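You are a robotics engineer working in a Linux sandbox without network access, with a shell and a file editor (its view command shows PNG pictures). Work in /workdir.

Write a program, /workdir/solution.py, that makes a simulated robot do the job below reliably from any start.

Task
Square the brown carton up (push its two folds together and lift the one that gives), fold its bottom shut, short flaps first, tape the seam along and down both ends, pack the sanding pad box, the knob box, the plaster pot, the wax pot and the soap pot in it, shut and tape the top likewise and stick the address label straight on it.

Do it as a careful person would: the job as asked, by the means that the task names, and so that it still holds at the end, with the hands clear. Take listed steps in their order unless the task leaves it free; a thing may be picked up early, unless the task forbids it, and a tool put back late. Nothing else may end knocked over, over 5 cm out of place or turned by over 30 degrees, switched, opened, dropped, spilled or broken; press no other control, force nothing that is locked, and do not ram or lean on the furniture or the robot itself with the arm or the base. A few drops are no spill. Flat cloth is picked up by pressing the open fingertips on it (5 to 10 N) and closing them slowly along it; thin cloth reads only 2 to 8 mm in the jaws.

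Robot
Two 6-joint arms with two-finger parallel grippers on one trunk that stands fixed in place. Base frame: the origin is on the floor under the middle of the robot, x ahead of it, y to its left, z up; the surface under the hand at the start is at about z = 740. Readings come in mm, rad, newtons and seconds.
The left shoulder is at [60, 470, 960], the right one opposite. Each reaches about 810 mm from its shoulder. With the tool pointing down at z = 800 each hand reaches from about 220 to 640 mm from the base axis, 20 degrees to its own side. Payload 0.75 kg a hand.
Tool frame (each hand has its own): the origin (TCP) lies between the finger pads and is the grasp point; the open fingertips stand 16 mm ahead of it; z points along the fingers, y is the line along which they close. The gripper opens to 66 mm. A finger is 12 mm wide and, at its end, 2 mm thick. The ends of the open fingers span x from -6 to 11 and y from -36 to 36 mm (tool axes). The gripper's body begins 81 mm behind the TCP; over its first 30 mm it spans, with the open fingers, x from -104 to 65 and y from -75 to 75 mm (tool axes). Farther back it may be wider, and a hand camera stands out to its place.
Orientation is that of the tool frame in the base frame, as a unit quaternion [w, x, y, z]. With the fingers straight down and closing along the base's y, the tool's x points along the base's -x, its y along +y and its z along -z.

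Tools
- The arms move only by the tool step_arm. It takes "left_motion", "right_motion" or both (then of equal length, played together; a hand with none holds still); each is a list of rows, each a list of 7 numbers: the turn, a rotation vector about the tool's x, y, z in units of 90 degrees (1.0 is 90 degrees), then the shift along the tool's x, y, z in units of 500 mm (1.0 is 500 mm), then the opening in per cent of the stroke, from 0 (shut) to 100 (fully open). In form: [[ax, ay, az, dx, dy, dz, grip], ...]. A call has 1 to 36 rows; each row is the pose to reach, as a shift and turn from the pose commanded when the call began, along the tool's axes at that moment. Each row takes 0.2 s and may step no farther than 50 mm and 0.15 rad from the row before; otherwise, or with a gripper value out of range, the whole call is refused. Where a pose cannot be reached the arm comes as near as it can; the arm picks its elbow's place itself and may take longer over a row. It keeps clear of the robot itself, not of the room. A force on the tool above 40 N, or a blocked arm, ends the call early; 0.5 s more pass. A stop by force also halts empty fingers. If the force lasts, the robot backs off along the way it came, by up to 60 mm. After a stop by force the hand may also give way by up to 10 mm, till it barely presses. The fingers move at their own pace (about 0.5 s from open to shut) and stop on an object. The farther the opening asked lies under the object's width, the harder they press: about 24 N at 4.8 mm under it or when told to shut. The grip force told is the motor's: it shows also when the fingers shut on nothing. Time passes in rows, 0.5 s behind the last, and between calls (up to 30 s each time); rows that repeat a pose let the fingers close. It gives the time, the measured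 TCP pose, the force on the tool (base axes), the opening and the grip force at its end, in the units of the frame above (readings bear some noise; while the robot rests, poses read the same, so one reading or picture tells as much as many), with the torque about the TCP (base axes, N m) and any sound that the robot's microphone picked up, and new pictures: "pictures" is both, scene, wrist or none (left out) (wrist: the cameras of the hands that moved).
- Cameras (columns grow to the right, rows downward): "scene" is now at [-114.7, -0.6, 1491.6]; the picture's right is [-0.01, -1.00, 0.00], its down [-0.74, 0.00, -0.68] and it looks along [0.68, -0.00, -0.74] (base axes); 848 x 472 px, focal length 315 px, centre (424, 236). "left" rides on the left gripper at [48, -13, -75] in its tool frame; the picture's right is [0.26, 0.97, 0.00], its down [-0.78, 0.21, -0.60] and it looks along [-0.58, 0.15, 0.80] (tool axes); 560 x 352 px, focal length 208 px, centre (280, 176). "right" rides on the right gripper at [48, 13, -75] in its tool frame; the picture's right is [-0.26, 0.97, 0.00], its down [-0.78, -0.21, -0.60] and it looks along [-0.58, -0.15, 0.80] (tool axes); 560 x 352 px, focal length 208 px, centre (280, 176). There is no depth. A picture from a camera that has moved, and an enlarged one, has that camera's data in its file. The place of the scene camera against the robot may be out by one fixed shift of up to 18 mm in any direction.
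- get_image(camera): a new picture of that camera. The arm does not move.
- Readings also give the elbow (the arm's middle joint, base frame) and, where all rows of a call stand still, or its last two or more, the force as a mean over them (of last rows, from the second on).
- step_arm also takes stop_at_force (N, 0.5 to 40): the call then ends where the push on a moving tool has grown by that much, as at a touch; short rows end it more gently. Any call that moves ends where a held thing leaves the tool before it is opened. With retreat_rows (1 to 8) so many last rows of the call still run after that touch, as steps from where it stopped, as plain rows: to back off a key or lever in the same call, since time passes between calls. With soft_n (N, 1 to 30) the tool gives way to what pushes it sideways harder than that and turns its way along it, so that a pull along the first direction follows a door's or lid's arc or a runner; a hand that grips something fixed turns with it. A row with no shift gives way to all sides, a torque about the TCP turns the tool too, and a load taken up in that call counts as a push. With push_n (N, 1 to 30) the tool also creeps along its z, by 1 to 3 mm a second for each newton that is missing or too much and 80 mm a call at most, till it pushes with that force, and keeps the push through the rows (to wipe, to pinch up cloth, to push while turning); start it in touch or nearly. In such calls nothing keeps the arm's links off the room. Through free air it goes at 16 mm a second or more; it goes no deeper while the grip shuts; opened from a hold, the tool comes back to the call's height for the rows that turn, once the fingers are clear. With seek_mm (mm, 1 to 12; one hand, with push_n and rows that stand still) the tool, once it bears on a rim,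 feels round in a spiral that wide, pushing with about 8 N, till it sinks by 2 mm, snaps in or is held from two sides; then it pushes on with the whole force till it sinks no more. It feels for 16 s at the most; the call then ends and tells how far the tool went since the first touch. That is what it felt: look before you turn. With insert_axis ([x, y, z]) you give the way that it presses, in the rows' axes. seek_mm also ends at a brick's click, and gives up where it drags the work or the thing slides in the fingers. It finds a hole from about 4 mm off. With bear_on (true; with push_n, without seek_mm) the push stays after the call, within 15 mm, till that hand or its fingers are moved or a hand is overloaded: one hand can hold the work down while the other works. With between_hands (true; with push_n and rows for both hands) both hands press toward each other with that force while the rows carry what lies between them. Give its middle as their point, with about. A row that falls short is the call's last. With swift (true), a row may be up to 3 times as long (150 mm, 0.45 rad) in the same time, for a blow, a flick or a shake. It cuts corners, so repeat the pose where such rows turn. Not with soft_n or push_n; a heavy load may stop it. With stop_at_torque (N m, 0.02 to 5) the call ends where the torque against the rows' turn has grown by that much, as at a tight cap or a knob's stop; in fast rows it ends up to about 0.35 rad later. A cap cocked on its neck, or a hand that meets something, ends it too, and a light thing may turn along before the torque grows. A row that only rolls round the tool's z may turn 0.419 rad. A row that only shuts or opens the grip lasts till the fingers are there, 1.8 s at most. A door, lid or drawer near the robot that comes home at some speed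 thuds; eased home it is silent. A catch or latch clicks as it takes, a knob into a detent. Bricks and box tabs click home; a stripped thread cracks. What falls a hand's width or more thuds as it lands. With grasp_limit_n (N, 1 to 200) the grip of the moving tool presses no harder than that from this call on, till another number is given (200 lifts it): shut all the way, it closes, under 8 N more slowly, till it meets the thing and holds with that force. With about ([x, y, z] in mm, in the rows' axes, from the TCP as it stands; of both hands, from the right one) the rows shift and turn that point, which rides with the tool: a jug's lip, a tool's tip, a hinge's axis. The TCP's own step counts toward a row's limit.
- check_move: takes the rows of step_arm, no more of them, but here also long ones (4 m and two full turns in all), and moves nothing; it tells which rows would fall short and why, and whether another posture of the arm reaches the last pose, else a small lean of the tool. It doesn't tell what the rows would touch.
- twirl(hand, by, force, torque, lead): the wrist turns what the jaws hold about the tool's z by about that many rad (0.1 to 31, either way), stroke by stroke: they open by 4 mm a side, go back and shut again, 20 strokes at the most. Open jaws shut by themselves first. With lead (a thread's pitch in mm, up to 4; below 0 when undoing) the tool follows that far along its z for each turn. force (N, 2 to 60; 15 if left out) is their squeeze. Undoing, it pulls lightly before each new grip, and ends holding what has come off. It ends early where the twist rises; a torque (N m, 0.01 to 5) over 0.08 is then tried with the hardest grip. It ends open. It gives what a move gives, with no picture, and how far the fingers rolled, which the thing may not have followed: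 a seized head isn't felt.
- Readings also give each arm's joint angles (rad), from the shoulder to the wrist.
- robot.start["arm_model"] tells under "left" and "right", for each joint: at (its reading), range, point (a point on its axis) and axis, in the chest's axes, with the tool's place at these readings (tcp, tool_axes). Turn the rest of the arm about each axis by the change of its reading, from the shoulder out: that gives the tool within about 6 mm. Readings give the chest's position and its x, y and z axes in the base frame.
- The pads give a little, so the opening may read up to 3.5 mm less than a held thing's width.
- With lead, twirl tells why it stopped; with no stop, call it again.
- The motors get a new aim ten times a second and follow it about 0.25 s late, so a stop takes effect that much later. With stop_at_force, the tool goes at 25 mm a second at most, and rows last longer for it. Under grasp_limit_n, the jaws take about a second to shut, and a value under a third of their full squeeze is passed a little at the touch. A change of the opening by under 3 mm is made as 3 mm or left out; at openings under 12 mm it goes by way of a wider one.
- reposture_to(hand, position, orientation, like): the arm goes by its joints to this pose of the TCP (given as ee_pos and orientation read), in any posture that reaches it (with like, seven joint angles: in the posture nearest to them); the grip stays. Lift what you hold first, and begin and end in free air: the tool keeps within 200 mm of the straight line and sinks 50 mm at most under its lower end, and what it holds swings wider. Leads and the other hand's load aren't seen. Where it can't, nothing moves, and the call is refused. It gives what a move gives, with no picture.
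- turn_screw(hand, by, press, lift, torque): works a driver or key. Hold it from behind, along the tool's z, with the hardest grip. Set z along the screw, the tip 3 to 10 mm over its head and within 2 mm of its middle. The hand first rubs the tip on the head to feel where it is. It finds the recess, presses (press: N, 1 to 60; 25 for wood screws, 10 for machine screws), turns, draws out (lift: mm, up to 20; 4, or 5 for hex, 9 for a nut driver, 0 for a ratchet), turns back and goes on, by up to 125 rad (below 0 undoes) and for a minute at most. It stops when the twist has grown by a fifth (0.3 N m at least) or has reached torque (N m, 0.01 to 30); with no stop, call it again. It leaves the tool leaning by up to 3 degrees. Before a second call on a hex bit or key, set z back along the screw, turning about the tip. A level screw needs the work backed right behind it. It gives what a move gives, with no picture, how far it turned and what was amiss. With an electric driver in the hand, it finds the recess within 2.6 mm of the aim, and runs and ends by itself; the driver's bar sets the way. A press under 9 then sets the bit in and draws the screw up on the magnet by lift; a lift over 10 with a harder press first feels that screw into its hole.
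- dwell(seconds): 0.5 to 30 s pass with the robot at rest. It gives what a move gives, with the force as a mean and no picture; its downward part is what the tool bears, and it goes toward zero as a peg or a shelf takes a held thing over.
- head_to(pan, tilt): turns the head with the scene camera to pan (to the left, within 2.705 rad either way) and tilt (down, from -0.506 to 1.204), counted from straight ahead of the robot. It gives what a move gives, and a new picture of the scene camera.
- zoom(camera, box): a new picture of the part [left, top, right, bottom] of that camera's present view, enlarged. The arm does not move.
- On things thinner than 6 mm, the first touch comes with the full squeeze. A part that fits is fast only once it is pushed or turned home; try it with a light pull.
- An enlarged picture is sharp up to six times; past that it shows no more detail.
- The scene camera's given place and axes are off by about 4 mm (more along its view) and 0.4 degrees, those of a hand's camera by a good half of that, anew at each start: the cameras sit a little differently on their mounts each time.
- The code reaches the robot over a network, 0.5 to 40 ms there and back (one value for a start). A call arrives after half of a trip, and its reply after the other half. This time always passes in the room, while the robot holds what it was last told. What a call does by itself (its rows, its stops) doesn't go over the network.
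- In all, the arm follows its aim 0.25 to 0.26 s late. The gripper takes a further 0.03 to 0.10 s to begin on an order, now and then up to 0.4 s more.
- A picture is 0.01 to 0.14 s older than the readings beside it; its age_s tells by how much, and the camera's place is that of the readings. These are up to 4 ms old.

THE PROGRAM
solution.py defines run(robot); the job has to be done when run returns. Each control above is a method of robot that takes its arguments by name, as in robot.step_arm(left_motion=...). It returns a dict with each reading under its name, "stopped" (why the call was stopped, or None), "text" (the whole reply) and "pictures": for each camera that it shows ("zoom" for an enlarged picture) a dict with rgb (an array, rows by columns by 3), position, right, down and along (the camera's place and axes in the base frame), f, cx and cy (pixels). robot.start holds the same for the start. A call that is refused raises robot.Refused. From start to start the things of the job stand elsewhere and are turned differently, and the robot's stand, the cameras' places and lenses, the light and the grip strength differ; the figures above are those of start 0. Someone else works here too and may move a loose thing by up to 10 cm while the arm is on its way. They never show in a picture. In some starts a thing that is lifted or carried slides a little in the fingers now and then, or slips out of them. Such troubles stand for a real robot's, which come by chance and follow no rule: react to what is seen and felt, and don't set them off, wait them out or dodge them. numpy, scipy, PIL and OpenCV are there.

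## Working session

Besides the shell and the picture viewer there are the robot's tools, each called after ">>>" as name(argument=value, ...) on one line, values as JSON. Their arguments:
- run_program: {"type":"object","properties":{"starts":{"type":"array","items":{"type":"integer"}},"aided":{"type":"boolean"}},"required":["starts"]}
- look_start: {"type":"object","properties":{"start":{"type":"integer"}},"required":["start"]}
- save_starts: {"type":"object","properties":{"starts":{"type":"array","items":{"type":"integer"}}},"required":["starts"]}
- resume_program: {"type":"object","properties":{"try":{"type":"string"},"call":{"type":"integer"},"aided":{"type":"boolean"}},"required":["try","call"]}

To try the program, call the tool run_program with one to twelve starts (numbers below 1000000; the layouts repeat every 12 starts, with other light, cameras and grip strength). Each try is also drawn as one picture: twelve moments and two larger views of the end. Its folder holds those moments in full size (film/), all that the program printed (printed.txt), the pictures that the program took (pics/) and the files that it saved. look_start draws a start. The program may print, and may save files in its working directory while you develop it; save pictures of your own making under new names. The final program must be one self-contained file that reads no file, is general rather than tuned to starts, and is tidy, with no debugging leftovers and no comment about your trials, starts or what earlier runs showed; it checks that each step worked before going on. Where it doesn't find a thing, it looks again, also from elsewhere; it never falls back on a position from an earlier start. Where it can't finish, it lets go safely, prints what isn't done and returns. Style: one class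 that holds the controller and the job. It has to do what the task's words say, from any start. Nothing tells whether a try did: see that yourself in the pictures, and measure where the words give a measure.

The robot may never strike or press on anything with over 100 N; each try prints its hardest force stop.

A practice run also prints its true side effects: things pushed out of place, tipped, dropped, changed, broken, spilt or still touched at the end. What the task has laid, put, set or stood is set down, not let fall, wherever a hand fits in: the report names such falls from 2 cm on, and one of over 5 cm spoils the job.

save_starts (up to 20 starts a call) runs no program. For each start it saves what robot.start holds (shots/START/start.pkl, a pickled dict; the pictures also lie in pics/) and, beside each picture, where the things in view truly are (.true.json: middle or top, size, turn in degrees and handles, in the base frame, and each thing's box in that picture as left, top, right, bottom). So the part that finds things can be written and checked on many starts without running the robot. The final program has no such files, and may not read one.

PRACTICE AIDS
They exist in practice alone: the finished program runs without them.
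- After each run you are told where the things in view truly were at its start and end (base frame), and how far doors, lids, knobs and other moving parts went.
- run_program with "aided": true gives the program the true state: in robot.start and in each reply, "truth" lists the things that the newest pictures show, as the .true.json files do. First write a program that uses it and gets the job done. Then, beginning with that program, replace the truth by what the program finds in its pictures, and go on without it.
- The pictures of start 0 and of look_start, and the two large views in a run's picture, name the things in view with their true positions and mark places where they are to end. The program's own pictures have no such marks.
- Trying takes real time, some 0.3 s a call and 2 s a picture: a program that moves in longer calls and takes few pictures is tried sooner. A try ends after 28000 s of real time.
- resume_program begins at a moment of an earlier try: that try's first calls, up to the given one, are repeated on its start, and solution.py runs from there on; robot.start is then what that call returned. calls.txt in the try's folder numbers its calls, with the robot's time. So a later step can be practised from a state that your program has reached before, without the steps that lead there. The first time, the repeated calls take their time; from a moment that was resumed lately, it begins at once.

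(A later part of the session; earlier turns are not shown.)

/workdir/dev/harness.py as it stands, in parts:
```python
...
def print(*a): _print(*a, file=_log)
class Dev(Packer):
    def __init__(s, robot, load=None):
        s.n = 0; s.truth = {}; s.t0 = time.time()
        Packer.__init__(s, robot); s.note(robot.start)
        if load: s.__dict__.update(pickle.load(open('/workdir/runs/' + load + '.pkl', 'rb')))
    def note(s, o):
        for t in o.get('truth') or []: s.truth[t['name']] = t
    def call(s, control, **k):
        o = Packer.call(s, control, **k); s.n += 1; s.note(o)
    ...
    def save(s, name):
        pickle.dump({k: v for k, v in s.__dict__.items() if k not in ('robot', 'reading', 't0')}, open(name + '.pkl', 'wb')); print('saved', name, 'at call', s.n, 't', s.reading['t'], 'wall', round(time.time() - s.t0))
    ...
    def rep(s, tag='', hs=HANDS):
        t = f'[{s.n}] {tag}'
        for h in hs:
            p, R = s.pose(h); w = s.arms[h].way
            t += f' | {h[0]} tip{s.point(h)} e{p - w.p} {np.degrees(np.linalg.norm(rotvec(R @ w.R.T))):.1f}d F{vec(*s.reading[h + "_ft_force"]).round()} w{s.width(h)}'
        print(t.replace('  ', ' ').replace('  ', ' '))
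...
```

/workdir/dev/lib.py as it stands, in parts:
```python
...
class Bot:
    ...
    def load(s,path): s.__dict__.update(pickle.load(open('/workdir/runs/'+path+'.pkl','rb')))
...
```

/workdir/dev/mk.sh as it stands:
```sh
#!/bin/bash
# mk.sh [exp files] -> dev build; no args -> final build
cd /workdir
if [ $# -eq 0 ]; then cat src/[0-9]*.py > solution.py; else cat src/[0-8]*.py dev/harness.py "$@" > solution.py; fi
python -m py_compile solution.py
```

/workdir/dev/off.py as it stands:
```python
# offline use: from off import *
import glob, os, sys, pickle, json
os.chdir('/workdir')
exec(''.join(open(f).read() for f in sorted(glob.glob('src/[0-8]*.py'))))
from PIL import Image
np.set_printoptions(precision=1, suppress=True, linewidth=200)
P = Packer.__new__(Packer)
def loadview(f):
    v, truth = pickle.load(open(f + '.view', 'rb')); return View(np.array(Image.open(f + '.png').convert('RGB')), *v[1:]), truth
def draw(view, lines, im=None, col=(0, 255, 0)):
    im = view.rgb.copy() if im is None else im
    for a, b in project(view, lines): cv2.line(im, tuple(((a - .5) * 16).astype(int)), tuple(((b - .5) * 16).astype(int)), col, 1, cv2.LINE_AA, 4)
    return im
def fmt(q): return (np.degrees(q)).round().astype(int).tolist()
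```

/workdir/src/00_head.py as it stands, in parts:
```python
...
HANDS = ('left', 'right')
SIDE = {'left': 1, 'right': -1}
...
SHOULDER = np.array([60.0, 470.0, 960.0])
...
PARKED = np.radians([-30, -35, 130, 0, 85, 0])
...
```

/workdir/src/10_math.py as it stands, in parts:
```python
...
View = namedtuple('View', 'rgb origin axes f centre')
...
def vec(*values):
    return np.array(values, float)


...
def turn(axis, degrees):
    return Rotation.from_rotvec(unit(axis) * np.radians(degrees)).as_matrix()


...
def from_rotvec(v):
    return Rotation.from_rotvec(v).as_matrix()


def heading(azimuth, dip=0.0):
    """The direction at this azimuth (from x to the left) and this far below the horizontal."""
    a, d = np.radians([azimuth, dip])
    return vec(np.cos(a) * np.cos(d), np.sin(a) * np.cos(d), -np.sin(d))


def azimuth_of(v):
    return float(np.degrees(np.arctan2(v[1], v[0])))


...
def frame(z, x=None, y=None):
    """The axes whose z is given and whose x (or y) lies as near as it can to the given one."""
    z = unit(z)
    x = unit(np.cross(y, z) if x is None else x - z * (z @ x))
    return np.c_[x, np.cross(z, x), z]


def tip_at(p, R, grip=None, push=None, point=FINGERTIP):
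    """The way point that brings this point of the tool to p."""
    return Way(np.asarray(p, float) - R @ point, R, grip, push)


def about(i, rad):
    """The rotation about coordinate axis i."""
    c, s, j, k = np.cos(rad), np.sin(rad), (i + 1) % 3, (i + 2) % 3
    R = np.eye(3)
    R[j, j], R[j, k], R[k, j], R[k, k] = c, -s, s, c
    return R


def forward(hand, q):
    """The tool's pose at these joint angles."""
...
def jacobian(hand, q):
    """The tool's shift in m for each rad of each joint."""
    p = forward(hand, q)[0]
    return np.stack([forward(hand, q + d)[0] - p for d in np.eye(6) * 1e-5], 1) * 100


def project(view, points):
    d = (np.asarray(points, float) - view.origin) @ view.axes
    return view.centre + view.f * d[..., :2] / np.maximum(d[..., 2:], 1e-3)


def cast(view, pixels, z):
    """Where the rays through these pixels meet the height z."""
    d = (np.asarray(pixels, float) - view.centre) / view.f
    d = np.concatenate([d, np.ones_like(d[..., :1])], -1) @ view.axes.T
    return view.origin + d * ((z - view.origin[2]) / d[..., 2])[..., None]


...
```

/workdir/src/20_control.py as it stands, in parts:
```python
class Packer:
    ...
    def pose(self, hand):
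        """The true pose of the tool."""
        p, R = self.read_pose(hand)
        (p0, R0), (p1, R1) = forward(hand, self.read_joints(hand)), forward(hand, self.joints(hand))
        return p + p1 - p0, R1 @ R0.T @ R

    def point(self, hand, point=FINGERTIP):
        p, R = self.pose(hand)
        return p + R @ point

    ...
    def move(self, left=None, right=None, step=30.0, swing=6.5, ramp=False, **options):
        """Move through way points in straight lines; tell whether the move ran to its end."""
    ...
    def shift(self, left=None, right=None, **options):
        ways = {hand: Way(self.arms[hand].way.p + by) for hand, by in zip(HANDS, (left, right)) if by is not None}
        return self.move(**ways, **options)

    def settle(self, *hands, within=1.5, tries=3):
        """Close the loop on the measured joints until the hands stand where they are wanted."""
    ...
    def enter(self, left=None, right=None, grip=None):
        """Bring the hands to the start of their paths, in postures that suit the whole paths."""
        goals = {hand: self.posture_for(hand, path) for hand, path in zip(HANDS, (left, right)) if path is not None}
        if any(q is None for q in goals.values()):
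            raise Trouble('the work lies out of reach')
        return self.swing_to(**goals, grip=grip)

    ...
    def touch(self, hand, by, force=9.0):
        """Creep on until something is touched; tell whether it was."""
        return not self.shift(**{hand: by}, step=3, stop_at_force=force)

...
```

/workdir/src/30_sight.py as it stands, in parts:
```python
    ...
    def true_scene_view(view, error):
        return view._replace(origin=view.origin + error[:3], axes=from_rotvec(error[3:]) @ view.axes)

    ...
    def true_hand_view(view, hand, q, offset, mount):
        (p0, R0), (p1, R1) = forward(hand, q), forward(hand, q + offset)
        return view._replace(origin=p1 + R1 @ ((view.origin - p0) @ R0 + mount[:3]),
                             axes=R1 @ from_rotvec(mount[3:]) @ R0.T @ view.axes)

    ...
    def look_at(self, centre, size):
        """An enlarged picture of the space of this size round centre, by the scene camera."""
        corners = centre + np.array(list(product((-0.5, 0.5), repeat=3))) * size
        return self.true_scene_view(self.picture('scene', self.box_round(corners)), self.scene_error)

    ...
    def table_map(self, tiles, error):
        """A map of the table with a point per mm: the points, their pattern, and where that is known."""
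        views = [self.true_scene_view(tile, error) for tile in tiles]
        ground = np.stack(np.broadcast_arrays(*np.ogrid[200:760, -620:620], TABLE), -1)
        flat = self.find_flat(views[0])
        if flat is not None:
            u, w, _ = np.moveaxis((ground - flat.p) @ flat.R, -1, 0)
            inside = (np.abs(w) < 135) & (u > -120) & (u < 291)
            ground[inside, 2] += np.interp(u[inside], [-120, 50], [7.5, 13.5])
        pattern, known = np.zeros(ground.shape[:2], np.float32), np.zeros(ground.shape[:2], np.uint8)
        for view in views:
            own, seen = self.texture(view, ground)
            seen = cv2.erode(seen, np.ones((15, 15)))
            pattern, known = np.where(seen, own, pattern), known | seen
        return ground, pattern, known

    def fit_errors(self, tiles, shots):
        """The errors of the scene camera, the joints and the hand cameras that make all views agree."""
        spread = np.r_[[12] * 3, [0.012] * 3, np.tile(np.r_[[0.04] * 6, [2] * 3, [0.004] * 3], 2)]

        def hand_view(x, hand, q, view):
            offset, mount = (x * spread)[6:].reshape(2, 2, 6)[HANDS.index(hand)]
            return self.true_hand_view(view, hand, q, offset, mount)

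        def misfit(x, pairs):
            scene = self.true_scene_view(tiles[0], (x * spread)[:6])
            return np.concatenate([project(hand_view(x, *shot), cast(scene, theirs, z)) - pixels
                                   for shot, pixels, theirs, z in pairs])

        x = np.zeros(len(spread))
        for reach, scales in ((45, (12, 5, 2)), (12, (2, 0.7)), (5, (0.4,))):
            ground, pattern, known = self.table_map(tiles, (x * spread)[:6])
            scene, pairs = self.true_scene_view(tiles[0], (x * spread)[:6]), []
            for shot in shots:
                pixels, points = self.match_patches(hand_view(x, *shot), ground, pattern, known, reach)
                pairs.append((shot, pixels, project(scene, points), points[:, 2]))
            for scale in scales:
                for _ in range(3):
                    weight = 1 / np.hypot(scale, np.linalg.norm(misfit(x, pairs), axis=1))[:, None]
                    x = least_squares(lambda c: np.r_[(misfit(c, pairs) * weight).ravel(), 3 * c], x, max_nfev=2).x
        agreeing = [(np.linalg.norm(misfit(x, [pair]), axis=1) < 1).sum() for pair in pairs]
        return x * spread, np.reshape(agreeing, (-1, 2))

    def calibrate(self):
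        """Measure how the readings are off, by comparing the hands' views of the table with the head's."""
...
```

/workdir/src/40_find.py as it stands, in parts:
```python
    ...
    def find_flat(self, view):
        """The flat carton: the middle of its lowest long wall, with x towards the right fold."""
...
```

>>> run_program(starts=[0,4,6,7], aided=true)

```text
start 0: the program crashed; ended at 0 s after 0 calls; force stops 0; side effects: none; picture: runs/024_start0/film.png
truly, at the start (base frame, mm): brown carton middle [427.0, 73.0, 742.0], turned -74.0 degrees; sanding pad box middle [494.0, 369.0, 766.0], turned 124.0 degrees; brown carton inside top [384.0, 60.0, 828.0], turned -74.0 degrees; knob box middle [591.0, 381.0, 769.0], turned 124.0 degrees; plaster pot middle [442.0, 284.0, 780.0], turned 124.0 degrees; wax pot middle [544.0, 453.0, 769.0], turned 124.0 degrees; soap pot middle [394.0, 357.0, 783.0], turned 124.0 degrees; address label middle [449.0, -447.0, 815.0], turned -85.0 degrees; brown carton front bottom flap middle [337.0, 47.0, 742.0], turned to 0.0 degrees (shut 90.0, open 0.0); brown carton left bottom flap middle [331.0, 82.0, 749.0], turned to 0.0 degrees (shut 90.0, open 0.0); brown carton left wall middle [418.0, 106.0, 749.0], turned to 2.0 degrees (shut 90.0, open 0.0); brown carton back bottom flap middle [383.0, -116.0, 752.0], turned to 0.0 degrees (shut 90.0, open 0.0); brown carton back wall middle [473.0, -91.0, 752.0], turned to 178.0 degrees (shut 90.0, open 0.0); brown carton left top flap middle [504.0, 131.0, 749.0], turned to 0.0 degrees (shut 90.0, open 0.0); brown carton front top flap middle [518.0, 98.0, 742.0], turned to 0.0 degrees (shut 90.0, open 0.0); brown carton back top flap middle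 [564.0, -66.0, 752.0], turned to 0.0 degrees (shut 90.0, open 0.0)
truly, at the end (base frame, mm): brown carton middle [427.0, 73.0, 742.0], turned -74.0 degrees; sanding pad box middle [494.0, 369.0, 766.0], turned 124.0 degrees; brown carton inside top [384.0, 60.0, 828.0], turned -74.0 degrees; knob box middle [591.0, 381.0, 769.0], turned 124.0 degrees; plaster pot middle [442.0, 284.0, 780.0], turned 124.0 degrees; wax pot middle [544.0, 453.0, 769.0], turned 124.0 degrees; soap pot middle [394.0, 357.0, 783.0], turned 124.0 degrees; address label middle [449.0, -447.0, 815.0], turned -85.0 degrees; brown carton front bottom flap middle [337.0, 47.0, 742.0], turned to 0.0 degrees (shut 90.0, open 0.0); brown carton left bottom flap middle [331.0, 82.0, 749.0], turned to 0.0 degrees (shut 90.0, open 0.0); brown carton left wall middle [418.0, 106.0, 749.0], turned to 2.0 degrees (shut 90.0, open 0.0); brown carton back bottom flap middle [383.0, -116.0, 752.0], turned to 0.0 degrees (shut 90.0, open 0.0); brown carton back wall middle [473.0, -91.0, 752.0], turned to 178.0 degrees (shut 90.0, open 0.0); brown carton left top flap middle [504.0, 131.0, 749.0], turned to 0.0 degrees (shut 90.0, open 0.0); brown carton front top flap middle [518.0, 98.0, 742.0], turned to 0.0 degrees (shut 90.0, open 0.0); brown carton back top flap middle [564.0, -66.0, 752.0], turned to 0.0 degrees (shut 90.0, open 0.0)
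truly, parts that move: brown carton front bottom flap turns from 90 (shut) to 0 (open) degrees: 0 at the start, 0 to 0 on the way, 0 at the end; brown carton left bottom flap turns from 90 (shut) to 0 (open) degrees: 0 at the start, 0 to 0 on the way, 0 at the end; brown carton left wall turns from 90 (shut) to 0 (open) degrees: 2 at the start, 2 to 2 on the way, 2 at the end; brown carton back bottom flap turns from 90 (shut) to 0 (open) degrees: 0 at the start, 0 to 0 on the way, 0 at the end; brown carton back wall turns from 90 (shut) to 0 (open) degrees: 178 at the start, 178 to 178 on the way, 178 at the end; brown carton left top flap turns from 90 (shut) to 0 (open) degrees: 0 at the start, 0 to 0 on the way, 0 at the end; brown carton front top flap turns from 90 (shut) to 0 (open) degrees: 0 at the start, 0 to 0 on the way, 0 at the end; brown carton back top flap turns from 90 (shut) to 0 (open) degrees: 0 at the start, 0 to 0 on the way, 0 at the end
Traceback (most recent call last):
  File "solution.py", line 574, in run
    b=T(robot); b.calibrate()
                ~~~~~~~~~~~^^
  File "solution.py", line 456, in calibrate
    self.shift(left=60 * Z, right=60 * Z)
    ~~~~~~~~~~^^^^^^^^^^^^^^^^^^^^^^^^^^^
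  File "solution.py", line 269, in shift
    return self.move(**ways, **options)
           ~~~~~~~~~^^^^^^^^^^^^^^^^^^^
  File "solution.py", line 256, in move
    p, R = self.command_for(hand, way)
           ~~~~~~~~~~~~~~~~^^^^^^^^^^^
  File "solution.py", line 217, in command_for
    q = nearest(hand, way.p, way.R, arm.q)
  File "solution.py", line 131, in nearest
    raise Trouble(f'the {hand} arm cannot reach {np.round(p)}')
<run_path>.Trouble: the right arm cannot reach [ 351.    7. 1002.]

start 4: the program crashed; ended at 47 s after 34 calls; force stops 0; side effects: none; picture: runs/024_start4/film.png
truly, at the start (base frame, mm): brown carton middle [429.0, 63.0, 742.0], turned -96.0 degrees; sanding pad box middle [489.0, 376.0, 766.0], turned -14.0 degrees; brown carton inside top [384.0, 68.0, 828.0], turned -96.0 degrees; knob box middle [425.0, 301.0, 769.0], turned -14.0 degrees; plaster pot middle [469.0, 473.0, 780.0], turned -14.0 degrees; wax pot middle [508.0, 280.0, 769.0], turned -14.0 degrees; soap pot middle [554.0, 452.0, 783.0], turned -14.0 degrees; address label middle [494.0, -502.0, 815.0], turned -94.0 degrees; brown carton back bottom flap middle [316.0, -95.0, 752.0], turned to 0.0 degrees (shut 90.0, open 0.0); brown carton back wall middle [410.0, -105.0, 752.0], turned to 178.0 degrees (shut 90.0, open 0.0); brown carton front bottom flap middle [335.0, 74.0, 742.0], turned to 0.0 degrees (shut 90.0, open 0.0); brown carton back top flap middle [503.0, -116.0, 752.0], turned to 0.0 degrees (shut 90.0, open 0.0); brown carton left bottom flap middle [343.0, 108.0, 749.0], turned to 0.0 degrees (shut 90.0, open 0.0); brown carton left wall middle [432.0, 98.0, 749.0], turned to 2.0 degrees (shut 90.0, open 0.0); brown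 carton front top flap middle [522.0, 53.0, 742.0], turned to 0.0 degrees (shut 90.0, open 0.0); goods board middle [489.0, 376.0, 744.0], turned -14.0 degrees
truly, at the end (base frame, mm): sanding pad box middle [489.0, 376.0, 766.0], turned -14.0 degrees; brown carton inside top [384.0, 68.0, 828.0], turned -96.0 degrees; knob box middle [425.0, 301.0, 769.0], turned -14.0 degrees; plaster pot middle [469.0, 473.0, 780.0], turned -14.0 degrees; wax pot middle [508.0, 280.0, 769.0], turned -14.0 degrees; soap pot middle [554.0, 452.0, 783.0], turned -14.0 degrees; address label middle [494.0, -502.0, 815.0], turned -94.0 degrees; label feeder middle [520.0, -504.0, 777.0], turned -94.0 degrees; red tape gun middle [430.0, -326.0, 769.0], turned 0.0 degrees; goods board middle [489.0, 376.0, 744.0], turned -14.0 degrees
truly, parts that move: brown carton back bottom flap turns from 90 (shut) to 0 (open) degrees: 0 at the start, 0 to 0 on the way, 0 at the end; brown carton back wall turns from 90 (shut) to 0 (open) degrees: 178 at the start, 178 to 178 on the way, 178 at the end; brown carton front bottom flap turns from 90 (shut) to 0 (open) degrees: 0 at the start, 0 to 0 on the way, 0 at the end; brown carton back top flap turns from 90 (shut) to 0 (open) degrees: 0 at the start, 0 to 0 on the way, 0 at the end; brown carton left bottom flap turns from 90 (shut) to 0 (open) degrees: 0 at the start, 0 to 0 on the way, 0 at the end; brown carton left wall turns from 90 (shut) to 0 (open) degrees: 2 at the start, 2 to 2 on the way, 2 at the end; brown carton front top flap turns from 90 (shut) to 0 (open) degrees: 0 at the start, 0 to 0 on the way, 0 at the end; brown carton left top flap turns from 90 (shut) to 0 (open) degrees: 0 at the start, 0 to 0 on the way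, 0 at the end
Traceback (most recent call last):
  File "solution.py", line 577, in run
    b.save('cal')
    ~~~~~~^^^^^^^
  File "solution.py", line 549, in save
    pickle.dump({k: v for k, v in s.__dict__.items() if k not in ('robot', 'reading', 't0')}, open(name + '.pkl', 'wb')); print('saved', name, 'at call', s.n, 't', s.reading['t'], 'wall', round(time.time() - s.t0))
    ~~~~~~~~~~~^^^^^^^^^^^^^^^^^^^^^^^^^^^^^^^^^^^^^^^^^^^^^^^^^^^^^^^^^^^^^^^^^^^^^^^^^^^^^^^^^^^^^^^^^^^^^^^^^^^^^^^^^
_pickle.PicklingError: Can't pickle <class '<run_path>.Way'>: import of module '<run_path>' failed

start 6: the program crashed; ended at 47 s after 34 calls; force stops 0; side effects: none; picture: runs/024_start6/film.png
truly, at the start (base frame, mm): brown carton middle [435.0, 80.0, 742.0], turned -90.0 degrees; sanding pad box middle [567.0, 392.0, 766.0], turned 114.0 degrees; brown carton inside top [390.0, 80.0, 828.0], turned -90.0 degrees; knob box middle [665.0, 388.0, 769.0], turned 114.0 degrees; plaster pot middle [502.0, 317.0, 780.0], turned 114.0 degrees; wax pot middle [630.0, 466.0, 769.0], turned 114.0 degrees; soap pot middle [467.0, 396.0, 783.0], turned 114.0 degrees; address label middle [439.0, -445.0, 815.0], turned -90.0 degrees; brown carton back bottom flap middle [341.0, -90.0, 752.0], turned to 0.0 degrees (shut 90.0, open 0.0); brown carton back wall middle [435.0, -90.0, 752.0], turned to 178.0 degrees (shut 90.0, open 0.0); brown carton front bottom flap middle [341.0, 80.0, 742.0], turned to 0.0 degrees (shut 90.0, open 0.0); brown carton left bottom flap middle [345.0, 115.0, 749.0], turned to 0.0 degrees (shut 90.0, open 0.0); brown carton back top flap middle [529.0, -90.0, 752.0], turned to 0.0 degrees (shut 90.0, open 0.0); brown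 carton left wall middle [435.0, 115.0, 749.0], turned to 2.0 degrees (shut 90.0, open 0.0); brown carton front top flap middle [529.0, 80.0, 742.0], turned to 0.0 degrees (shut 90.0, open 0.0); brown carton left top flap middle [525.0, 115.0, 749.0], turned to 0.0 degrees (shut 90.0, open 0.0)
truly, at the end (base frame, mm): sanding pad box middle [567.0, 392.0, 766.0], turned 114.0 degrees; brown carton inside top [390.0, 80.0, 828.0], turned -90.0 degrees; knob box middle [665.0, 388.0, 769.0], turned 114.0 degrees; plaster pot middle [502.0, 317.0, 780.0], turned 114.0 degrees; wax pot middle [630.0, 466.0, 769.0], turned 114.0 degrees; soap pot middle [467.0, 396.0, 783.0], turned 114.0 degrees; address label middle [439.0, -445.0, 815.0], turned -90.0 degrees; label feeder middle [465.0, -445.0, 777.0], turned -90.0 degrees; red tape gun middle [454.0, -300.0, 769.0], turned 0.0 degrees
truly, parts that move: brown carton back bottom flap turns from 90 (shut) to 0 (open) degrees: 0 at the start, 0 to 0 on the way, 0 at the end; brown carton back wall turns from 90 (shut) to 0 (open) degrees: 178 at the start, 178 to 178 on the way, 178 at the end; brown carton front bottom flap turns from 90 (shut) to 0 (open) degrees: 0 at the start, 0 to 0 on the way, 0 at the end; brown carton left bottom flap turns from 90 (shut) to 0 (open) degrees: 0 at the start, 0 to 0 on the way, 0 at the end; brown carton back top flap turns from 90 (shut) to 0 (open) degrees: 0 at the start, 0 to 0 on the way, 0 at the end; brown carton left wall turns from 90 (shut) to 0 (open) degrees: 2 at the start, 2 to 2 on the way, 2 at the end; brown carton front top flap turns from 90 (shut) to 0 (open) degrees: 0 at the start, 0 to 0 on the way, 0 at the end; brown carton left top flap turns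 from 90 (shut) to 0 (open) degrees: 0 at the start, 0 to 0 on the way, 0 at the end
Traceback (most recent call last):
  File "solution.py", line 577, in run
    b.save('cal')
    ~~~~~~^^^^^^^
  File "solution.py", line 549, in save
    pickle.dump({k: v for k, v in s.__dict__.items() if k not in ('robot', 'reading', 't0')}, open(name + '.pkl', 'wb')); print('saved', name, 'at call', s.n, 't', s.reading['t'], 'wall', round(time.time() - s.t0))
    ~~~~~~~~~~~^^^^^^^^^^^^^^^^^^^^^^^^^^^^^^^^^^^^^^^^^^^^^^^^^^^^^^^^^^^^^^^^^^^^^^^^^^^^^^^^^^^^^^^^^^^^^^^^^^^^^^^^^
_pickle.PicklingError: Can't pickle <class '<run_path>.Way'>: import of module '<run_path>' failed

start 7: the program crashed; ended at 0 s after 0 calls; force stops 0; side effects: none; picture: runs/024_start7/film.png
truly, at the start (base frame, mm): brown carton middle [471.0, 67.0, 742.0], turned -107.0 degrees; sanding pad box middle [400.0, 382.0, 766.0], turned -179.0 degrees; brown carton inside top [429.0, 80.0, 828.0], turned -107.0 degrees; knob box middle [442.0, 471.0, 769.0], turned -179.0 degrees; plaster pot middle [443.0, 293.0, 780.0], turned -179.0 degrees; wax pot middle [356.0, 470.0, 769.0], turned -179.0 degrees; soap pot middle [356.0, 292.0, 783.0], turned -179.0 degrees; address label middle [448.0, -448.0, 815.0], turned -84.0 degrees; brown carton back bottom flap middle [332.0, -68.0, 752.0], turned to 0.0 degrees (shut 90.0, open 0.0); brown carton back wall middle [421.0, -96.0, 752.0], turned to 178.0 degrees (shut 90.0, open 0.0); brown carton front bottom flap middle [381.0, 94.0, 742.0], turned to 0.0 degrees (shut 90.0, open 0.0); brown carton left bottom flap middle [395.0, 127.0, 749.0], turned to 0.0 degrees (shut 90.0, open 0.0); brown carton left wall middle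 [481.0, 100.0, 749.0], turned to 2.0 degrees (shut 90.0, open 0.0); brown carton back top flap middle [511.0, -123.0, 752.0], turned to 0.0 degrees (shut 90.0, open 0.0); goods board middle [400.0, 382.0, 744.0], turned -179.0 degrees; brown carton front top flap middle [561.0, 39.0, 742.0], turned to 0.0 degrees (shut 90.0, open 0.0)
truly, at the end (base frame, mm): brown carton middle [471.0, 67.0, 742.0], turned -107.0 degrees; sanding pad box middle [400.0, 382.0, 766.0], turned -179.0 degrees; brown carton inside top [429.0, 80.0, 828.0], turned -107.0 degrees; knob box middle [442.0, 471.0, 769.0], turned -179.0 degrees; plaster pot middle [443.0, 293.0, 780.0], turned -179.0 degrees; wax pot middle [356.0, 470.0, 769.0], turned -179.0 degrees; soap pot middle [356.0, 292.0, 783.0], turned -179.0 degrees; address label middle [448.0, -448.0, 815.0], turned -84.0 degrees; brown carton back bottom flap middle [332.0, -68.0, 752.0], turned to 0.0 degrees (shut 90.0, open 0.0); brown carton back wall middle [421.0, -96.0, 752.0], turned to 178.0 degrees (shut 90.0, open 0.0); brown carton front bottom flap middle [381.0, 94.0, 742.0], turned to 0.0 degrees (shut 90.0, open 0.0); brown carton left bottom flap middle [395.0, 127.0, 749.0], turned to 0.0 degrees (shut 90.0, open 0.0); brown carton left wall middle [481.0, 100.0, 749.0], turned to 2.0 degrees (shut 90.0, open 0.0); brown carton back top flap middle [511.0, -123.0, 752.0], turned to 0.0 degrees (shut 90.0, open 0.0); goods board middle [400.0, 382.0, 744.0], turned -179.0 degrees; brown carton front top flap middle [561.0, 39.0, 742.0], turned to 0.0 degrees (shut 90.0, open 0.0)
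truly, parts that move: brown carton back bottom flap turns from 90 (shut) to 0 (open) degrees: 0 at the start, 0 to 0 on the way, 0 at the end; brown carton back wall turns from 90 (shut) to 0 (open) degrees: 178 at the start, 178 to 178 on the way, 178 at the end; brown carton front bottom flap turns from 90 (shut) to 0 (open) degrees: 0 at the start, 0 to 0 on the way, 0 at the end; brown carton left bottom flap turns from 90 (shut) to 0 (open) degrees: 0 at the start, 0 to 0 on the way, 0 at the end; brown carton left wall turns from 90 (shut) to 0 (open) degrees: 2 at the start, 2 to 2 on the way, 2 at the end; brown carton back top flap turns from 90 (shut) to 0 (open) degrees: 0 at the start, 0 to 0 on the way, 0 at the end; brown carton front top flap turns from 90 (shut) to 0 (open) degrees: 0 at the start, 0 to 0 on the way, 0 at the end
Traceback (most recent call last):
  File "solution.py", line 574, in run
    b=T(robot); b.calibrate()
                ~~~~~~~~~~~^^
  File "solution.py", line 456, in calibrate
    self.shift(left=60 * Z, right=60 * Z)
    ~~~~~~~~~~^^^^^^^^^^^^^^^^^^^^^^^^^^^
  File "solution.py", line 269, in shift
    return self.move(**ways, **options)
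           ~~~~~~~~~^^^^^^^^^^^^^^^^^^^
  File "solution.py", line 256, in move
    p, R = self.command_for(hand, way)
           ~~~~~~~~~~~~~~~~^^^^^^^^^^^
  File "solution.py", line 217, in command_for
    q = nearest(hand, way.p, way.R, arm.q)
  File "solution.py", line 131, in nearest
    raise Trouble(f'the {hand} arm cannot reach {np.round(p)}')
<run_path>.Trouble: the right arm cannot reach [ 351.   -2. 1002.]
```

```bash
cd /workdir; tail -n 20 runs/02[4-7]*/log.txt
```

```text
==> runs/024_start0/log.txt <==

==> runs/024_start4/log.txt <==
cpu 10.559015446999998 [[72, 142, 112, 309, 158, 114, 94], [167, 103, 47, 183, 182, 137, 199]]
scene [ 0.5 -3.9  8.8] [ 6.5  1.  -1.5]
  off [  25.7   22.   -13.5 -101.9    5.1   -5.4] mount [ 5.1 -0.1 -5.1] [-1.8 -2.7 -0.1]
  off [ 13.1  20.3 -29.6 -26.6  41.7  79.8] mount [ 2.9  1.2 -0.6] [-2.2 -2.   0.7]
     start carton [429.0, 63.0, 742.0] yaw -96.0 tilt 0 
flat [425.1  68.4 740. ] -96.62084563262285

==> runs/024_start6/log.txt <==
cpu 10.116508727000001 [[200, 188, 75, 276, 191, 154, 218], [176, 217, 135, 276, 254, 170, 214]]
scene [-6.4 -2.5  5.7] [-6.9 14.7 -9.7]
  off [ 23.9   8.   -9.8 -41.6 -29.4  76. ] mount [ 2.8 -0.6 -3.9] [ 2.8  1.  -0.8]
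  off [-14.3  -0.5   4.3  11.6  -0.9 -21.6] mount [ 3.3  3.7 -3.4] [-1.7  0.9 -0.7]
     start carton [435.0, 80.0, 742.0] yaw -90.0 tilt 0 
flat [436.8  77.  740. ] -90.5658842421045

==> runs/024_start7/log.txt <==
```

```bash
cd /workdir && cat > dev/t3.py <<'E'
from off import *
ims=[]
for st in (4,6):
    D=f'runs/024_start{st}/'
    v,T=loadview(D+'s0'); f=P.find_flat(v)
    lines=[]
    for w in (-1, 1):
        short = [(-117.5, 55 * w, 7.5), (-117.5, 131 * w, 7.5), (47.5, 131 * w, 13.5), (47.5, 55 * w, 13.5)]
        long = [(52.5, 55 * w, 13.5), (52.5, 135 * w, 13.5), (287.5, 135 * w, 13.5), (287.5, 55 * w, 13.5)]
        lines += [*zip(short, short[1:]), *zip(long, long[1:])]
    im=draw(v,np.array(lines)@f.R.T+f.p); 
    v2,T=loadview(D+'goods'); im2=v2.rgb.copy()
    for n in ('plaster pot','wax pot','soap pot'):
        c=vec(*T[n]['centre']); c[2]=T[n]['foot_top_z'][1]; r=T[n]['size'][0]/2; ring=np.array([c+r*heading(a) for a in range(0,361,15)])
        im2=draw(v2,np.stack([ring[:-1],ring[1:]],1),im2,(255,0,255))
    v3,T=loadview(D+'label'); t=T['address label']; q=np.array([(38,57,0),(38,-57,0),(-38,-57,0),(-38,57,0),(38,57,0)])@turn(Z,t['yaw']).T+t['centre']
    im3=draw(v3,np.stack([q[:-1],q[1:]],1),None,(255,0,255))
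    ims.append(np.hstack([im[60:420,120:730],im2[60:420,170:680],im3[60:420,200:680]]))
Image.fromarray(np.vstack(ims)).save('tmp/a.png')
E
cd dev && python t3.py
```

```text
(no output)
```

View /workdir/tmp/a.png

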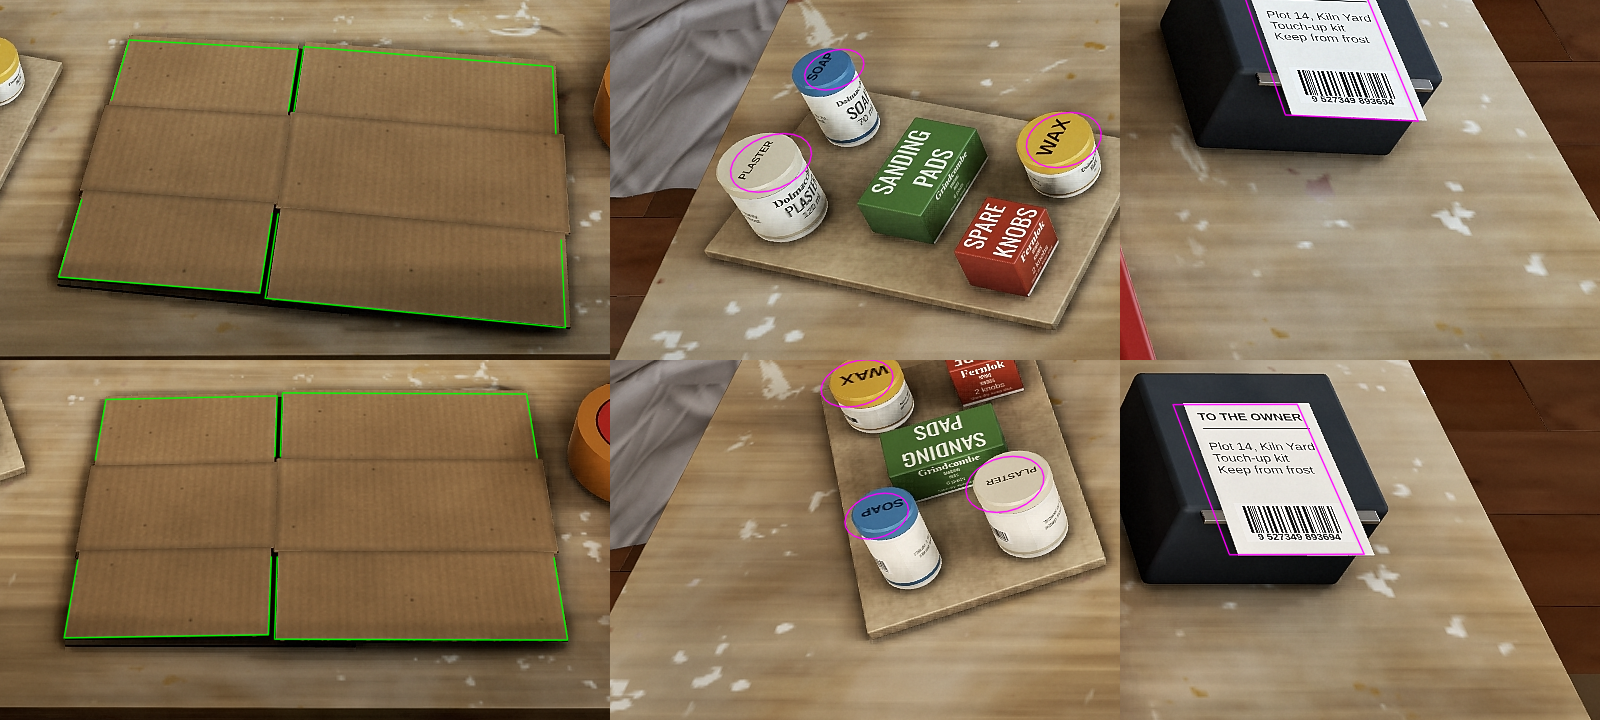

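```bash
cd /workdir && python - <<'E'
import re
s=open('src/30_sight.py').read()
old=s[s.index("            for scale in scales:"):s.index("        agreeing = [")]
new='''            for scale in scales:
                errors = misfit(x, pairs)
                weight = np.repeat(1 / np.hypot(scale, np.linalg.norm(errors, axis=1)), 2)
                slopes = np.stack([(misfit(x + d, pairs) - errors).ravel() for d in np.eye(len(x)) * 1e-4], 1) * 1e4
                slopes *= weight[:, None]
                x = x - np.linalg.solve(slopes.T @ slopes + 4 * np.eye(len(x)),
                                        slopes.T @ (errors.ravel() * weight) + 4 * x)
'''
s=s.replace(old,new).replace("((45, (12, 5, 2)), (12, (2, 0.7)), (5, (0.4,)))","((45, np.geomspace(15, 1.5, 10)), (12, np.geomspace(2, 0.5, 6)), (5, [0.3] * 6))")
s=s.replace("        return x * spread, np.reshape","        self.dbg = slopes, spread, pairs, x, misfit\n        return x * spread, np.reshape")
open('src/30_sight.py','w').write(s)
E
cat > dev/t3.py <<'E'
from off import *
import time
for D in sys.argv[1:]:
    tiles,shots,T=pickle.load(open(D+'/cal.pk','rb')); tiles=[View(*t) for t in tiles]; shots=[(h,q,View(*v)) for h,q,v in shots]
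    t=time.time(); e,a=P.fit_errors(tiles,shots); print(D,round(time.time()-t),a.T.tolist())
    J,sp,pairs,x,misfit=P.dbg; C=np.linalg.inv(J.T@J/4+np.eye(len(sp))); sd=np.sqrt(np.diag(C))*sp
    print('scene',e[:3],e[3:6]*1e3,'sd',sd[:3],sd[3:6]*1e3)
    for (o,m),(so,sm) in zip(e[6:].reshape(2,2,6),sd[6:].reshape(2,2,6)): print('  off',o*1e3,'mount',m[:3],m[3:]*1e3,'sd',so*1e3,sm[:3])
    f=P.find_flat(P.true_scene_view(tiles[0],e[:6])); print('  flat',f.p-T['brown carton']['centre'],round(azimuth_of(f.R[:,0])-T['brown carton']['yaw'],2))
    r=np.linalg.norm(misfit(x,pairs),axis=1); print('  med',np.median(r),(r<1).mean())
    sc=P.true_scene_view(tiles[0],e[:6]); im=np.zeros((560,1240,3),np.uint8)
    for pr in pairs:
        W=cast(sc,pr[2],pr[3]); rr=np.linalg.norm(misfit(x,[pr]),axis=1)
        for w,k in zip(W,rr): cv2.circle(im,(int(620-w[1]+np.random.randn()*2),int(760-w[0]+np.random.randn()*2)),2,(0,255,0) if k<.4 else (255,255,0) if k<1 else (255,0,0),-1)
    g,pat,kn=P.table_map(tiles,e[:6]); bg=np.clip(128+pat[::-1,::-1]*800,0,255).astype(np.uint8)[...,None]//2
    Image.fromarray(np.maximum(im,bg)).save('tmp/a.png')
E
cd dev && python t3.py runs/024_start6 runs/024_start4
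```

```text
runs/024_start6 9 [[200, 185, 74, 272, 189, 155, 216], [177, 219, 136, 280, 257, 169, 212]]
scene [-6.4 -2.6  6.1] [-6.9 14.9 -9.6] sd [0.3 0.5 0.4] [0.4 0.4 0.4]
  off [ 23.7   9.2 -10.8 -41.4 -29.1  75.9] mount [ 3.1 -0.6 -4. ] [ 2.5  0.7 -0.7] sd [0.3 0.9 0.8 0.2 0.3 4. ] [0.2 0.2 0.2]
  off [-14.6  -0.2   4.1  11.6  -0.8 -22.1] mount [ 3.5  3.8 -3.5] [-1.4  0.8 -0.5] sd [0.3 0.7 0.7 0.2 0.3 4. ] [0.2 0.2 0.2]
  flat [ 1.8 -3.7 -2. ] -0.57
  med 0.2202537971340095 0.9406314344543583
runs/024_start4 9 [[57, 154, 105, 313, 157, 110, 78], [167, 102, 56, 183, 180, 134, 203]]
scene [-0.2 -4.3  9.4] [ 7.3  0.2 -2. ] sd [0.4 0.6 0.6] [0.5 0.5 0.6]
  off [  24.4   27.3  -18.2 -101.5    6.2   -7.9] mount [ 6.2 -0.  -6.1] [-2.4 -3.6 -0.1] sd [0.5 1.1 1.1 0.3 0.4 4. ] [0.3 0.3 0.3]
  off [ 12.   20.  -29.8 -26.6  41.6  80. ] mount [ 3.2  1.3 -0.7] [-2.1 -2.2  0.6] sd [0.5 1.  0.9 0.3 0.3 4. ] [0.2 0.3 0.2]
  flat [-4.2  6.2 -2. ] -0.39
  med 0.5035298523566346 0.7793372319688109
```

View /workdir/tmp/a.png

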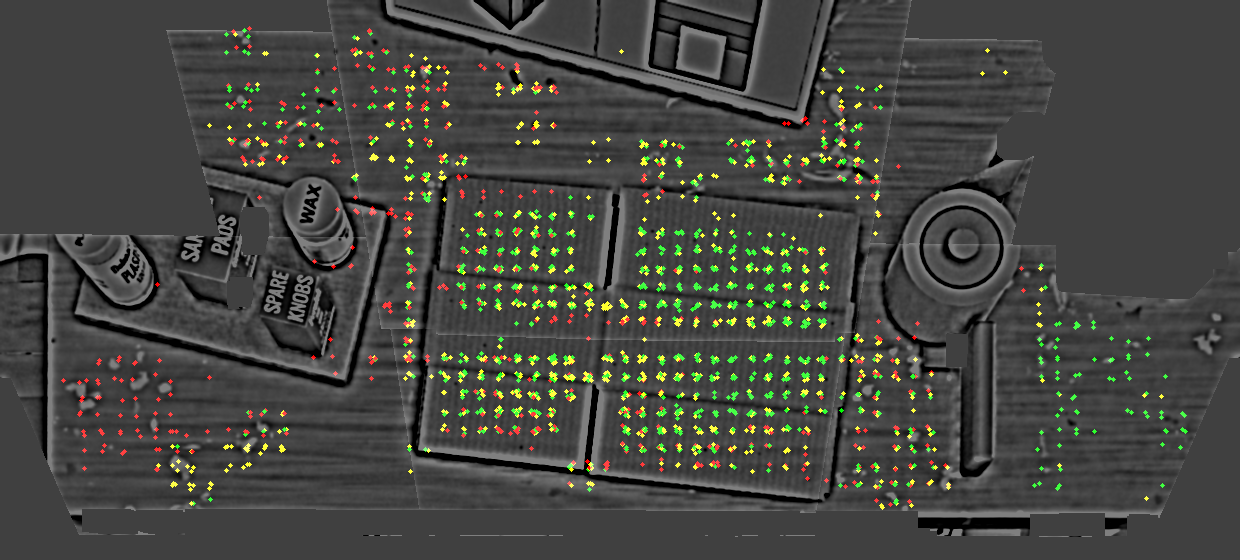

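```bash
cd /workdir && sed -i 's/seen = cv2.erode(seen, np.ones((15, 15)))/seen = cv2.erode(seen, np.ones((25, 25)))/' src/30_sight.py && cat > dev/t4.py <<'E'
from off import *
import time
for D in sys.argv[1:]:
    tiles,shots,T=pickle.load(open(D+'/cal.pk','rb')); tiles=[View(*t) for t in tiles]; shots=[(h,q,View(*v)) for h,q,v in shots]
    if not os.path.exists(D+'/pairs.pk'):
        e,a=P.fit_errors(tiles,shots); J,sp,pairs,x,misfit=P.dbg
        pickle.dump([(p[0][0],p[0][1],tuple(p[0][2]._replace(rgb=None)),*p[1:]) for p in pairs],open(D+'/pairs.pk','wb'))
    pairs=pickle.load(open(D+'/pairs.pk','rb'))
    prev={h:PARKED for h in HANDS}; dirs=[]
    for h,q,*_ in pairs: dirs.append(np.sign(q-prev[h])); prev[h]=q
    G=dict(sc=[12]*3+[.012]*3,off=[.05]*12,mount=([2]*3+[.004]*3)*2,f=[.01]*3,k=[.02]*3,base=([3]*3+[.005]*3)*2,link=[3]*6,back=[.01]*12,tz=[3],cz=[3],flex=[.02]*12,c=[3]*4)
    def res(p):
        sc=P.true_scene_view(tiles[0],p['sc']); sc=sc._replace(f=sc.f*(1+p['f'][2])); out=[]
        for (h,q,v,pix,th,z),d in zip(pairs,dirs):
            i=HANDS.index(h); s=slice(6*i,6*i+6); v=View(*v)
            p0,R0=forward(h,q); up=about(1,q[1]); pit=q[1]+q[2]-np.pi/2
            Jz=jacobian(h,q)[2]
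            v=P.true_hand_view(v,h,q,p['off'][s]+p['back'][s]*d-p['flex'][s]*Jz*5,p['mount'][s]); Q=from_rotvec(p['base'][s][3:]); S=SHOULDER*vec(1,SIDE[h],1)
            sw=about(2,-SIDE[h]*q[0]); dl=sw@up[:,2]*p['link'][3*i]+sw@about(1,pit)[:,0]*p['link'][3*i+1]+sw@up[:,0]*p['link'][3*i+2]
            v=v._replace(origin=S+Q@(v.origin+dl-S)+p['base'][s][:3],axes=Q@v.axes,f=v.f*(1+p['f'][i]),centre=v.centre+p['c'][2*i:2*i+2])
            n=(th-sc.centre)/sc.f; th2=sc.centre+(th-sc.centre)*(1+p['k'][2]*(n**2).sum(1))[:,None]
            n=(pix-v.centre)/v.f; pix2=v.centre+(pix-v.centre)*(1+p['k'][i]*(n**2).sum(1))[:,None]
            out.append(project(v,cast(sc,th2,z+p['tz']+p['cz']*(z>741)))-pix2)
        return np.concatenate(out)
    for extra in ([],['f'],['k'],['base'],['link'],['back'],['flex'],['tz'],['cz'],['c'],['f','k','base','link','tz','cz','flex']):
        keys=['sc','off','mount']+extra; n=np.cumsum([0]+[len(G[k]) for k in keys])
        def un(x):
            p={k:np.zeros(len(v)) for k,v in G.items()}
            for k,a,b in zip(keys,n,n[1:]): p[k]=x[a:b]*G[k]
            return p
        x=np.zeros(n[-1])
        for scale in (20,5,1,.5,.3,.3,.3,.3):
            e=res(un(x)); w=np.repeat(1/np.hypot(scale,np.linalg.norm(e,axis=1)),2)
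            J=np.stack([(res(un(x+d))-e).ravel() for d in np.eye(len(x))*1e-4],1)*1e4*w[:,None]
            x=x-np.linalg.solve(J.T@J+4*np.eye(len(x)),J.T@(e.ravel()*w)+4*x)
        p=un(x); r=np.linalg.norm(res(p),axis=1)
        sc=P.true_scene_view(tiles[0],p['sc']); sc=sc._replace(f=sc.f*(1+p['f'][2])); f=P.find_flat(sc)
        print(D[-6:],extra,'med %.3f'%np.median(r),'flat',(f.p-T['brown carton']['centre'])[:2],round(azimuth_of(f.R[:,0])-T['brown carton']['yaw'],2),'mz',p['mount'][[0,2,6,8]],*[f"{k}{np.array2string(p[k]*(1000 if G[k][0]<.1 else 1),precision=0 if G[k][0]<.1 else 1)}" for k in extra])
E
cd dev && time python t4.py runs/024_start6 runs/024_start4
```

```text
start6 [] med 0.210 flat [ 1.8 -3.7] -0.57 mz [ 3.  -3.9  3.4 -3.5]
start6 ['f'] med 0.204 flat [ 1.8 -3. ] -0.57 mz [ 3.  -3.9  4.6 -4.8] f[0. 6. 3.]
start6 ['k'] med 0.202 flat [ 1.8 -3. ] -0.57 mz [ 2.9 -3.8  3.4 -4.1] k[ 1. -3. -3.]
start6 ['base'] med 0.175 flat [ 1.5 -2.3] -0.37 mz [ 2.6 -3.7  3.5 -3.7] base[-0.3 -0.5  0.7  0.   0.  -0.   0.8  0.7  0.4 -0.  -0.  -0. ]
start6 ['link'] med 0.192 flat [ 2.5 -4.3] -0.57 mz [ 2.6 -3.5  3.4 -3.5] link[-0.1  1.6 -0.9 -0.3 -0.1  1.8]
start6 ['back'] med 0.180 flat [ 1.5 -3.7] -0.37 mz [ 2.  -3.5  2.9 -2.8] back[-0. -2. -1. -1. -0.  0.  0.  0. -0. -0. -0.  0.]
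start6 ['flex'] med 0.198 flat [ 2.5 -3. ] -0.57 mz [ 2.8 -3.5  3.5 -3.7] flex[ 0. -1. -0.  1.  2.  0.  0. -1. -2. -1.  2.  0.]
start6 ['tz'] med 0.210 flat [ 1.8 -3.7] -0.57 mz [ 3.  -3.9  3.4 -3.6] tz[-0.3]
start6 ['cz'] med 0.206 flat [ 1.8 -3.7] -0.57 mz [ 3.  -3.8  3.3 -3.5] cz[-0.3]
start6 ['c'] med 0.199 flat [ 1.8 -3.7] -0.57 mz [ 2.1 -4.6  3.7 -3.2] c[ 0.3  1.2 -0.3 -0.4]
start6 ['f', 'k', 'base', 'link', 'tz', 'cz', 'flex'] med 0.147 flat [ 2.2 -2.3] -0.37 mz [ 3.2 -3.8  3.  -2.4] f[ 4. -2.  1.] k[ 1. -0.  3.] base[-0.2  0.  -0.2  0.   0.   0.   0.6  0.1  0.7 -0.   0.  -0. ] link[ 1.2  2.2 -1.4  0.6 -0.5  0.9] tz[-0.9] cz[-0.2] flex[ 0.  3. -5.  1.  5.  0.  0. -3.  2.  1.  1.  0.]
start4 [] med 0.501 flat [-3.9  5.4] -0.62 mz [ 5.9 -5.9  3.3 -0.7]
start4 ['f'] med 0.501 flat [-3.9  5.4] -0.62 mz [ 6.  -6.1  2.7 -0.1] f[ 2. -3.  9.]
start4 ['k'] med 0.478 flat [-3.2  6.1] -0.59 mz [ 6.8 -6.1  3.4 -0.9] k[ -4.  -2. -16.]
start4 ['base'] med 0.384 flat [-4.2  6.2] -0.42 mz [ 5.3 -5.1  3.  -0.5] base[-0.1 -1.6 -0.5  0.   0.  -0.   0.2  1.9 -0.7 -0.   0.   0. ]
start4 ['link'] med 0.474 flat [-2.5  6.1] -0.59 mz [ 5.7 -4.9  2.9  0.1] link[-0.5  2.  -3.   0.1  2.6 -1.1]
start4 ['back'] med 0.375 flat [-4.5  6.1] -0.59 mz [ 3.5 -4.5  2.5 -0.4] back[-1. -4. -5. -1. -3. -4. -2. -3. -3. -2. -1. -1.]
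start4 ['flex'] med 0.461 flat [-2.8  6.9] -0.39 mz [ 5.2 -5.1  3.6 -0.3] flex[ 0. -2. -4.  3.  6.  0.  0. -5.  5. -1. -6.  0.]
start4 ['tz'] med 0.513 flat [-3.5  5.5] -0.42 mz [ 5.7 -5.9  3.2 -0.7] tz[0.5]
start4 ['cz'] med 0.502 flat [-3.9  5.4] -0.59 mz [ 6.  -5.9  3.3 -0.7] cz[0.1]
start4 ['c'] med 0.462 flat [-3.5  5.5] -0.42 mz [ 4.9 -6.1  3.  -0.9] c[2.  1.7 0.3 0.3]
start4 ['f', 'k', 'base', 'link', 'tz', 'cz', 'flex'] med 0.314 flat [-2.2  6.9] -0.42 mz [ 5.1 -4.4  2.5  2. ] f[ 1. -1.  3.] k[ 1.  2. 13.] base[ 0.3 -1.5 -0.4  0.   0.   0.  -0.2  1.7  1.  -0.   0.  -0. ] link[ 1.2  2.1 -3.   1.1  2.8 -0.6] tz[-1.] cz[0.1] flex[ 0.  4. -7.  3.  7.  0.  0. -0.  3.  4. -4.  0.]
real	1m6.310s
user	1m20.229s
sys	0m0.743s
```

```bash
cd /workdir && sed -i '/self.shift(left=60 \* Z, right=60 \* Z)/d' src/30_sight.py && python - <<'E'
s=open('dev/harness.py').read()
s=s.replace("""        if load: s.__dict__.update(pickle.load(open('/workdir/runs/' + load + '.pkl', 'rb')))
""","""        if load: s.__dict__.update(_U(open('/workdir/runs/' + load + '.pkl', 'rb')).load())
""")
s=s.replace("""        pickle.dump({k: v for k, v in s.__dict__.items() if k not in ('robot', 'reading', 't0')}, open(name + '.pkl', 'wb')); print(""","""        with open(name + '.pkl', 'wb') as f: _P(f).dump({k: v for k, v in s.__dict__.items() if k not in ('robot', 'reading', 't0', 'dbg')})
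        print(""")
s=s.replace("class Dev(Packer):","""class _P(pickle.Pickler):
    def persistent_id(s, o): return (type(o).__name__, tuple(o)) if isinstance(o, tuple) and hasattr(o, '_fields') else None
class _U(pickle.Unpickler):
    def persistent_load(s, i): return globals()[i[0]](*i[1])
class Dev(Packer):""")
open('dev/harness.py','w').write(s)
E
cat > dev/e1.py <<'E'
def run(robot):
    b=Dev(robot); b.calibrate(); b.save('cal')
    for h in HANDS: print(h,b.arms[h].offset*1e3,b.arms[h].mount[:3])
    k=0
    for z,x,pl,pr in ((-Z,-X,(330,250,790),(330,-200,790)),(heading(-90,35),-Z,(400,100,900),(400,-100,900)),(heading(-20,40),-Z,(480,100,800),(480,-100,800))):
        W={}
        for h,p in zip(HANDS,(pl,pr)):
            m=vec(1,SIDE[h],1); W[h]=[tip_at(vec(*p)+Z*d,frame(z*m,x=x),100) for d in (100,0)]
        b.enter(**W); b.move(**W); b.settle(*HANDS); b.rep('at')
        for h in HANDS:
            v=b.look_at(b.point(h),(60,60,60)); im=v.rgb.copy(); p,R=b.pose(h)
            for y in (-33,33):
                a=project(v,[p+R@vec(x_,y,16) for x_ in (-6,11)]); cv2.line(im,tuple(a[0].astype(int)),tuple(a[1].astype(int)),(0,255,0),1)
            Image.fromarray(im[86:386,224:624]).save(f'c{k}.png'); k+=1
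        if k==2:
            for h in HANDS:
                b.shift(**{h:-35*Z}); b.touch(h,-30*Z); b.rep('touch',[h]); print([b.point(h,vec(2,y,16))[2].round(1) for y in (-34,34)])
        b.move(**{h:W[h][0] for h in HANDS})
E
dev/mk.sh dev/e1.py
```

```text
(no output)
```

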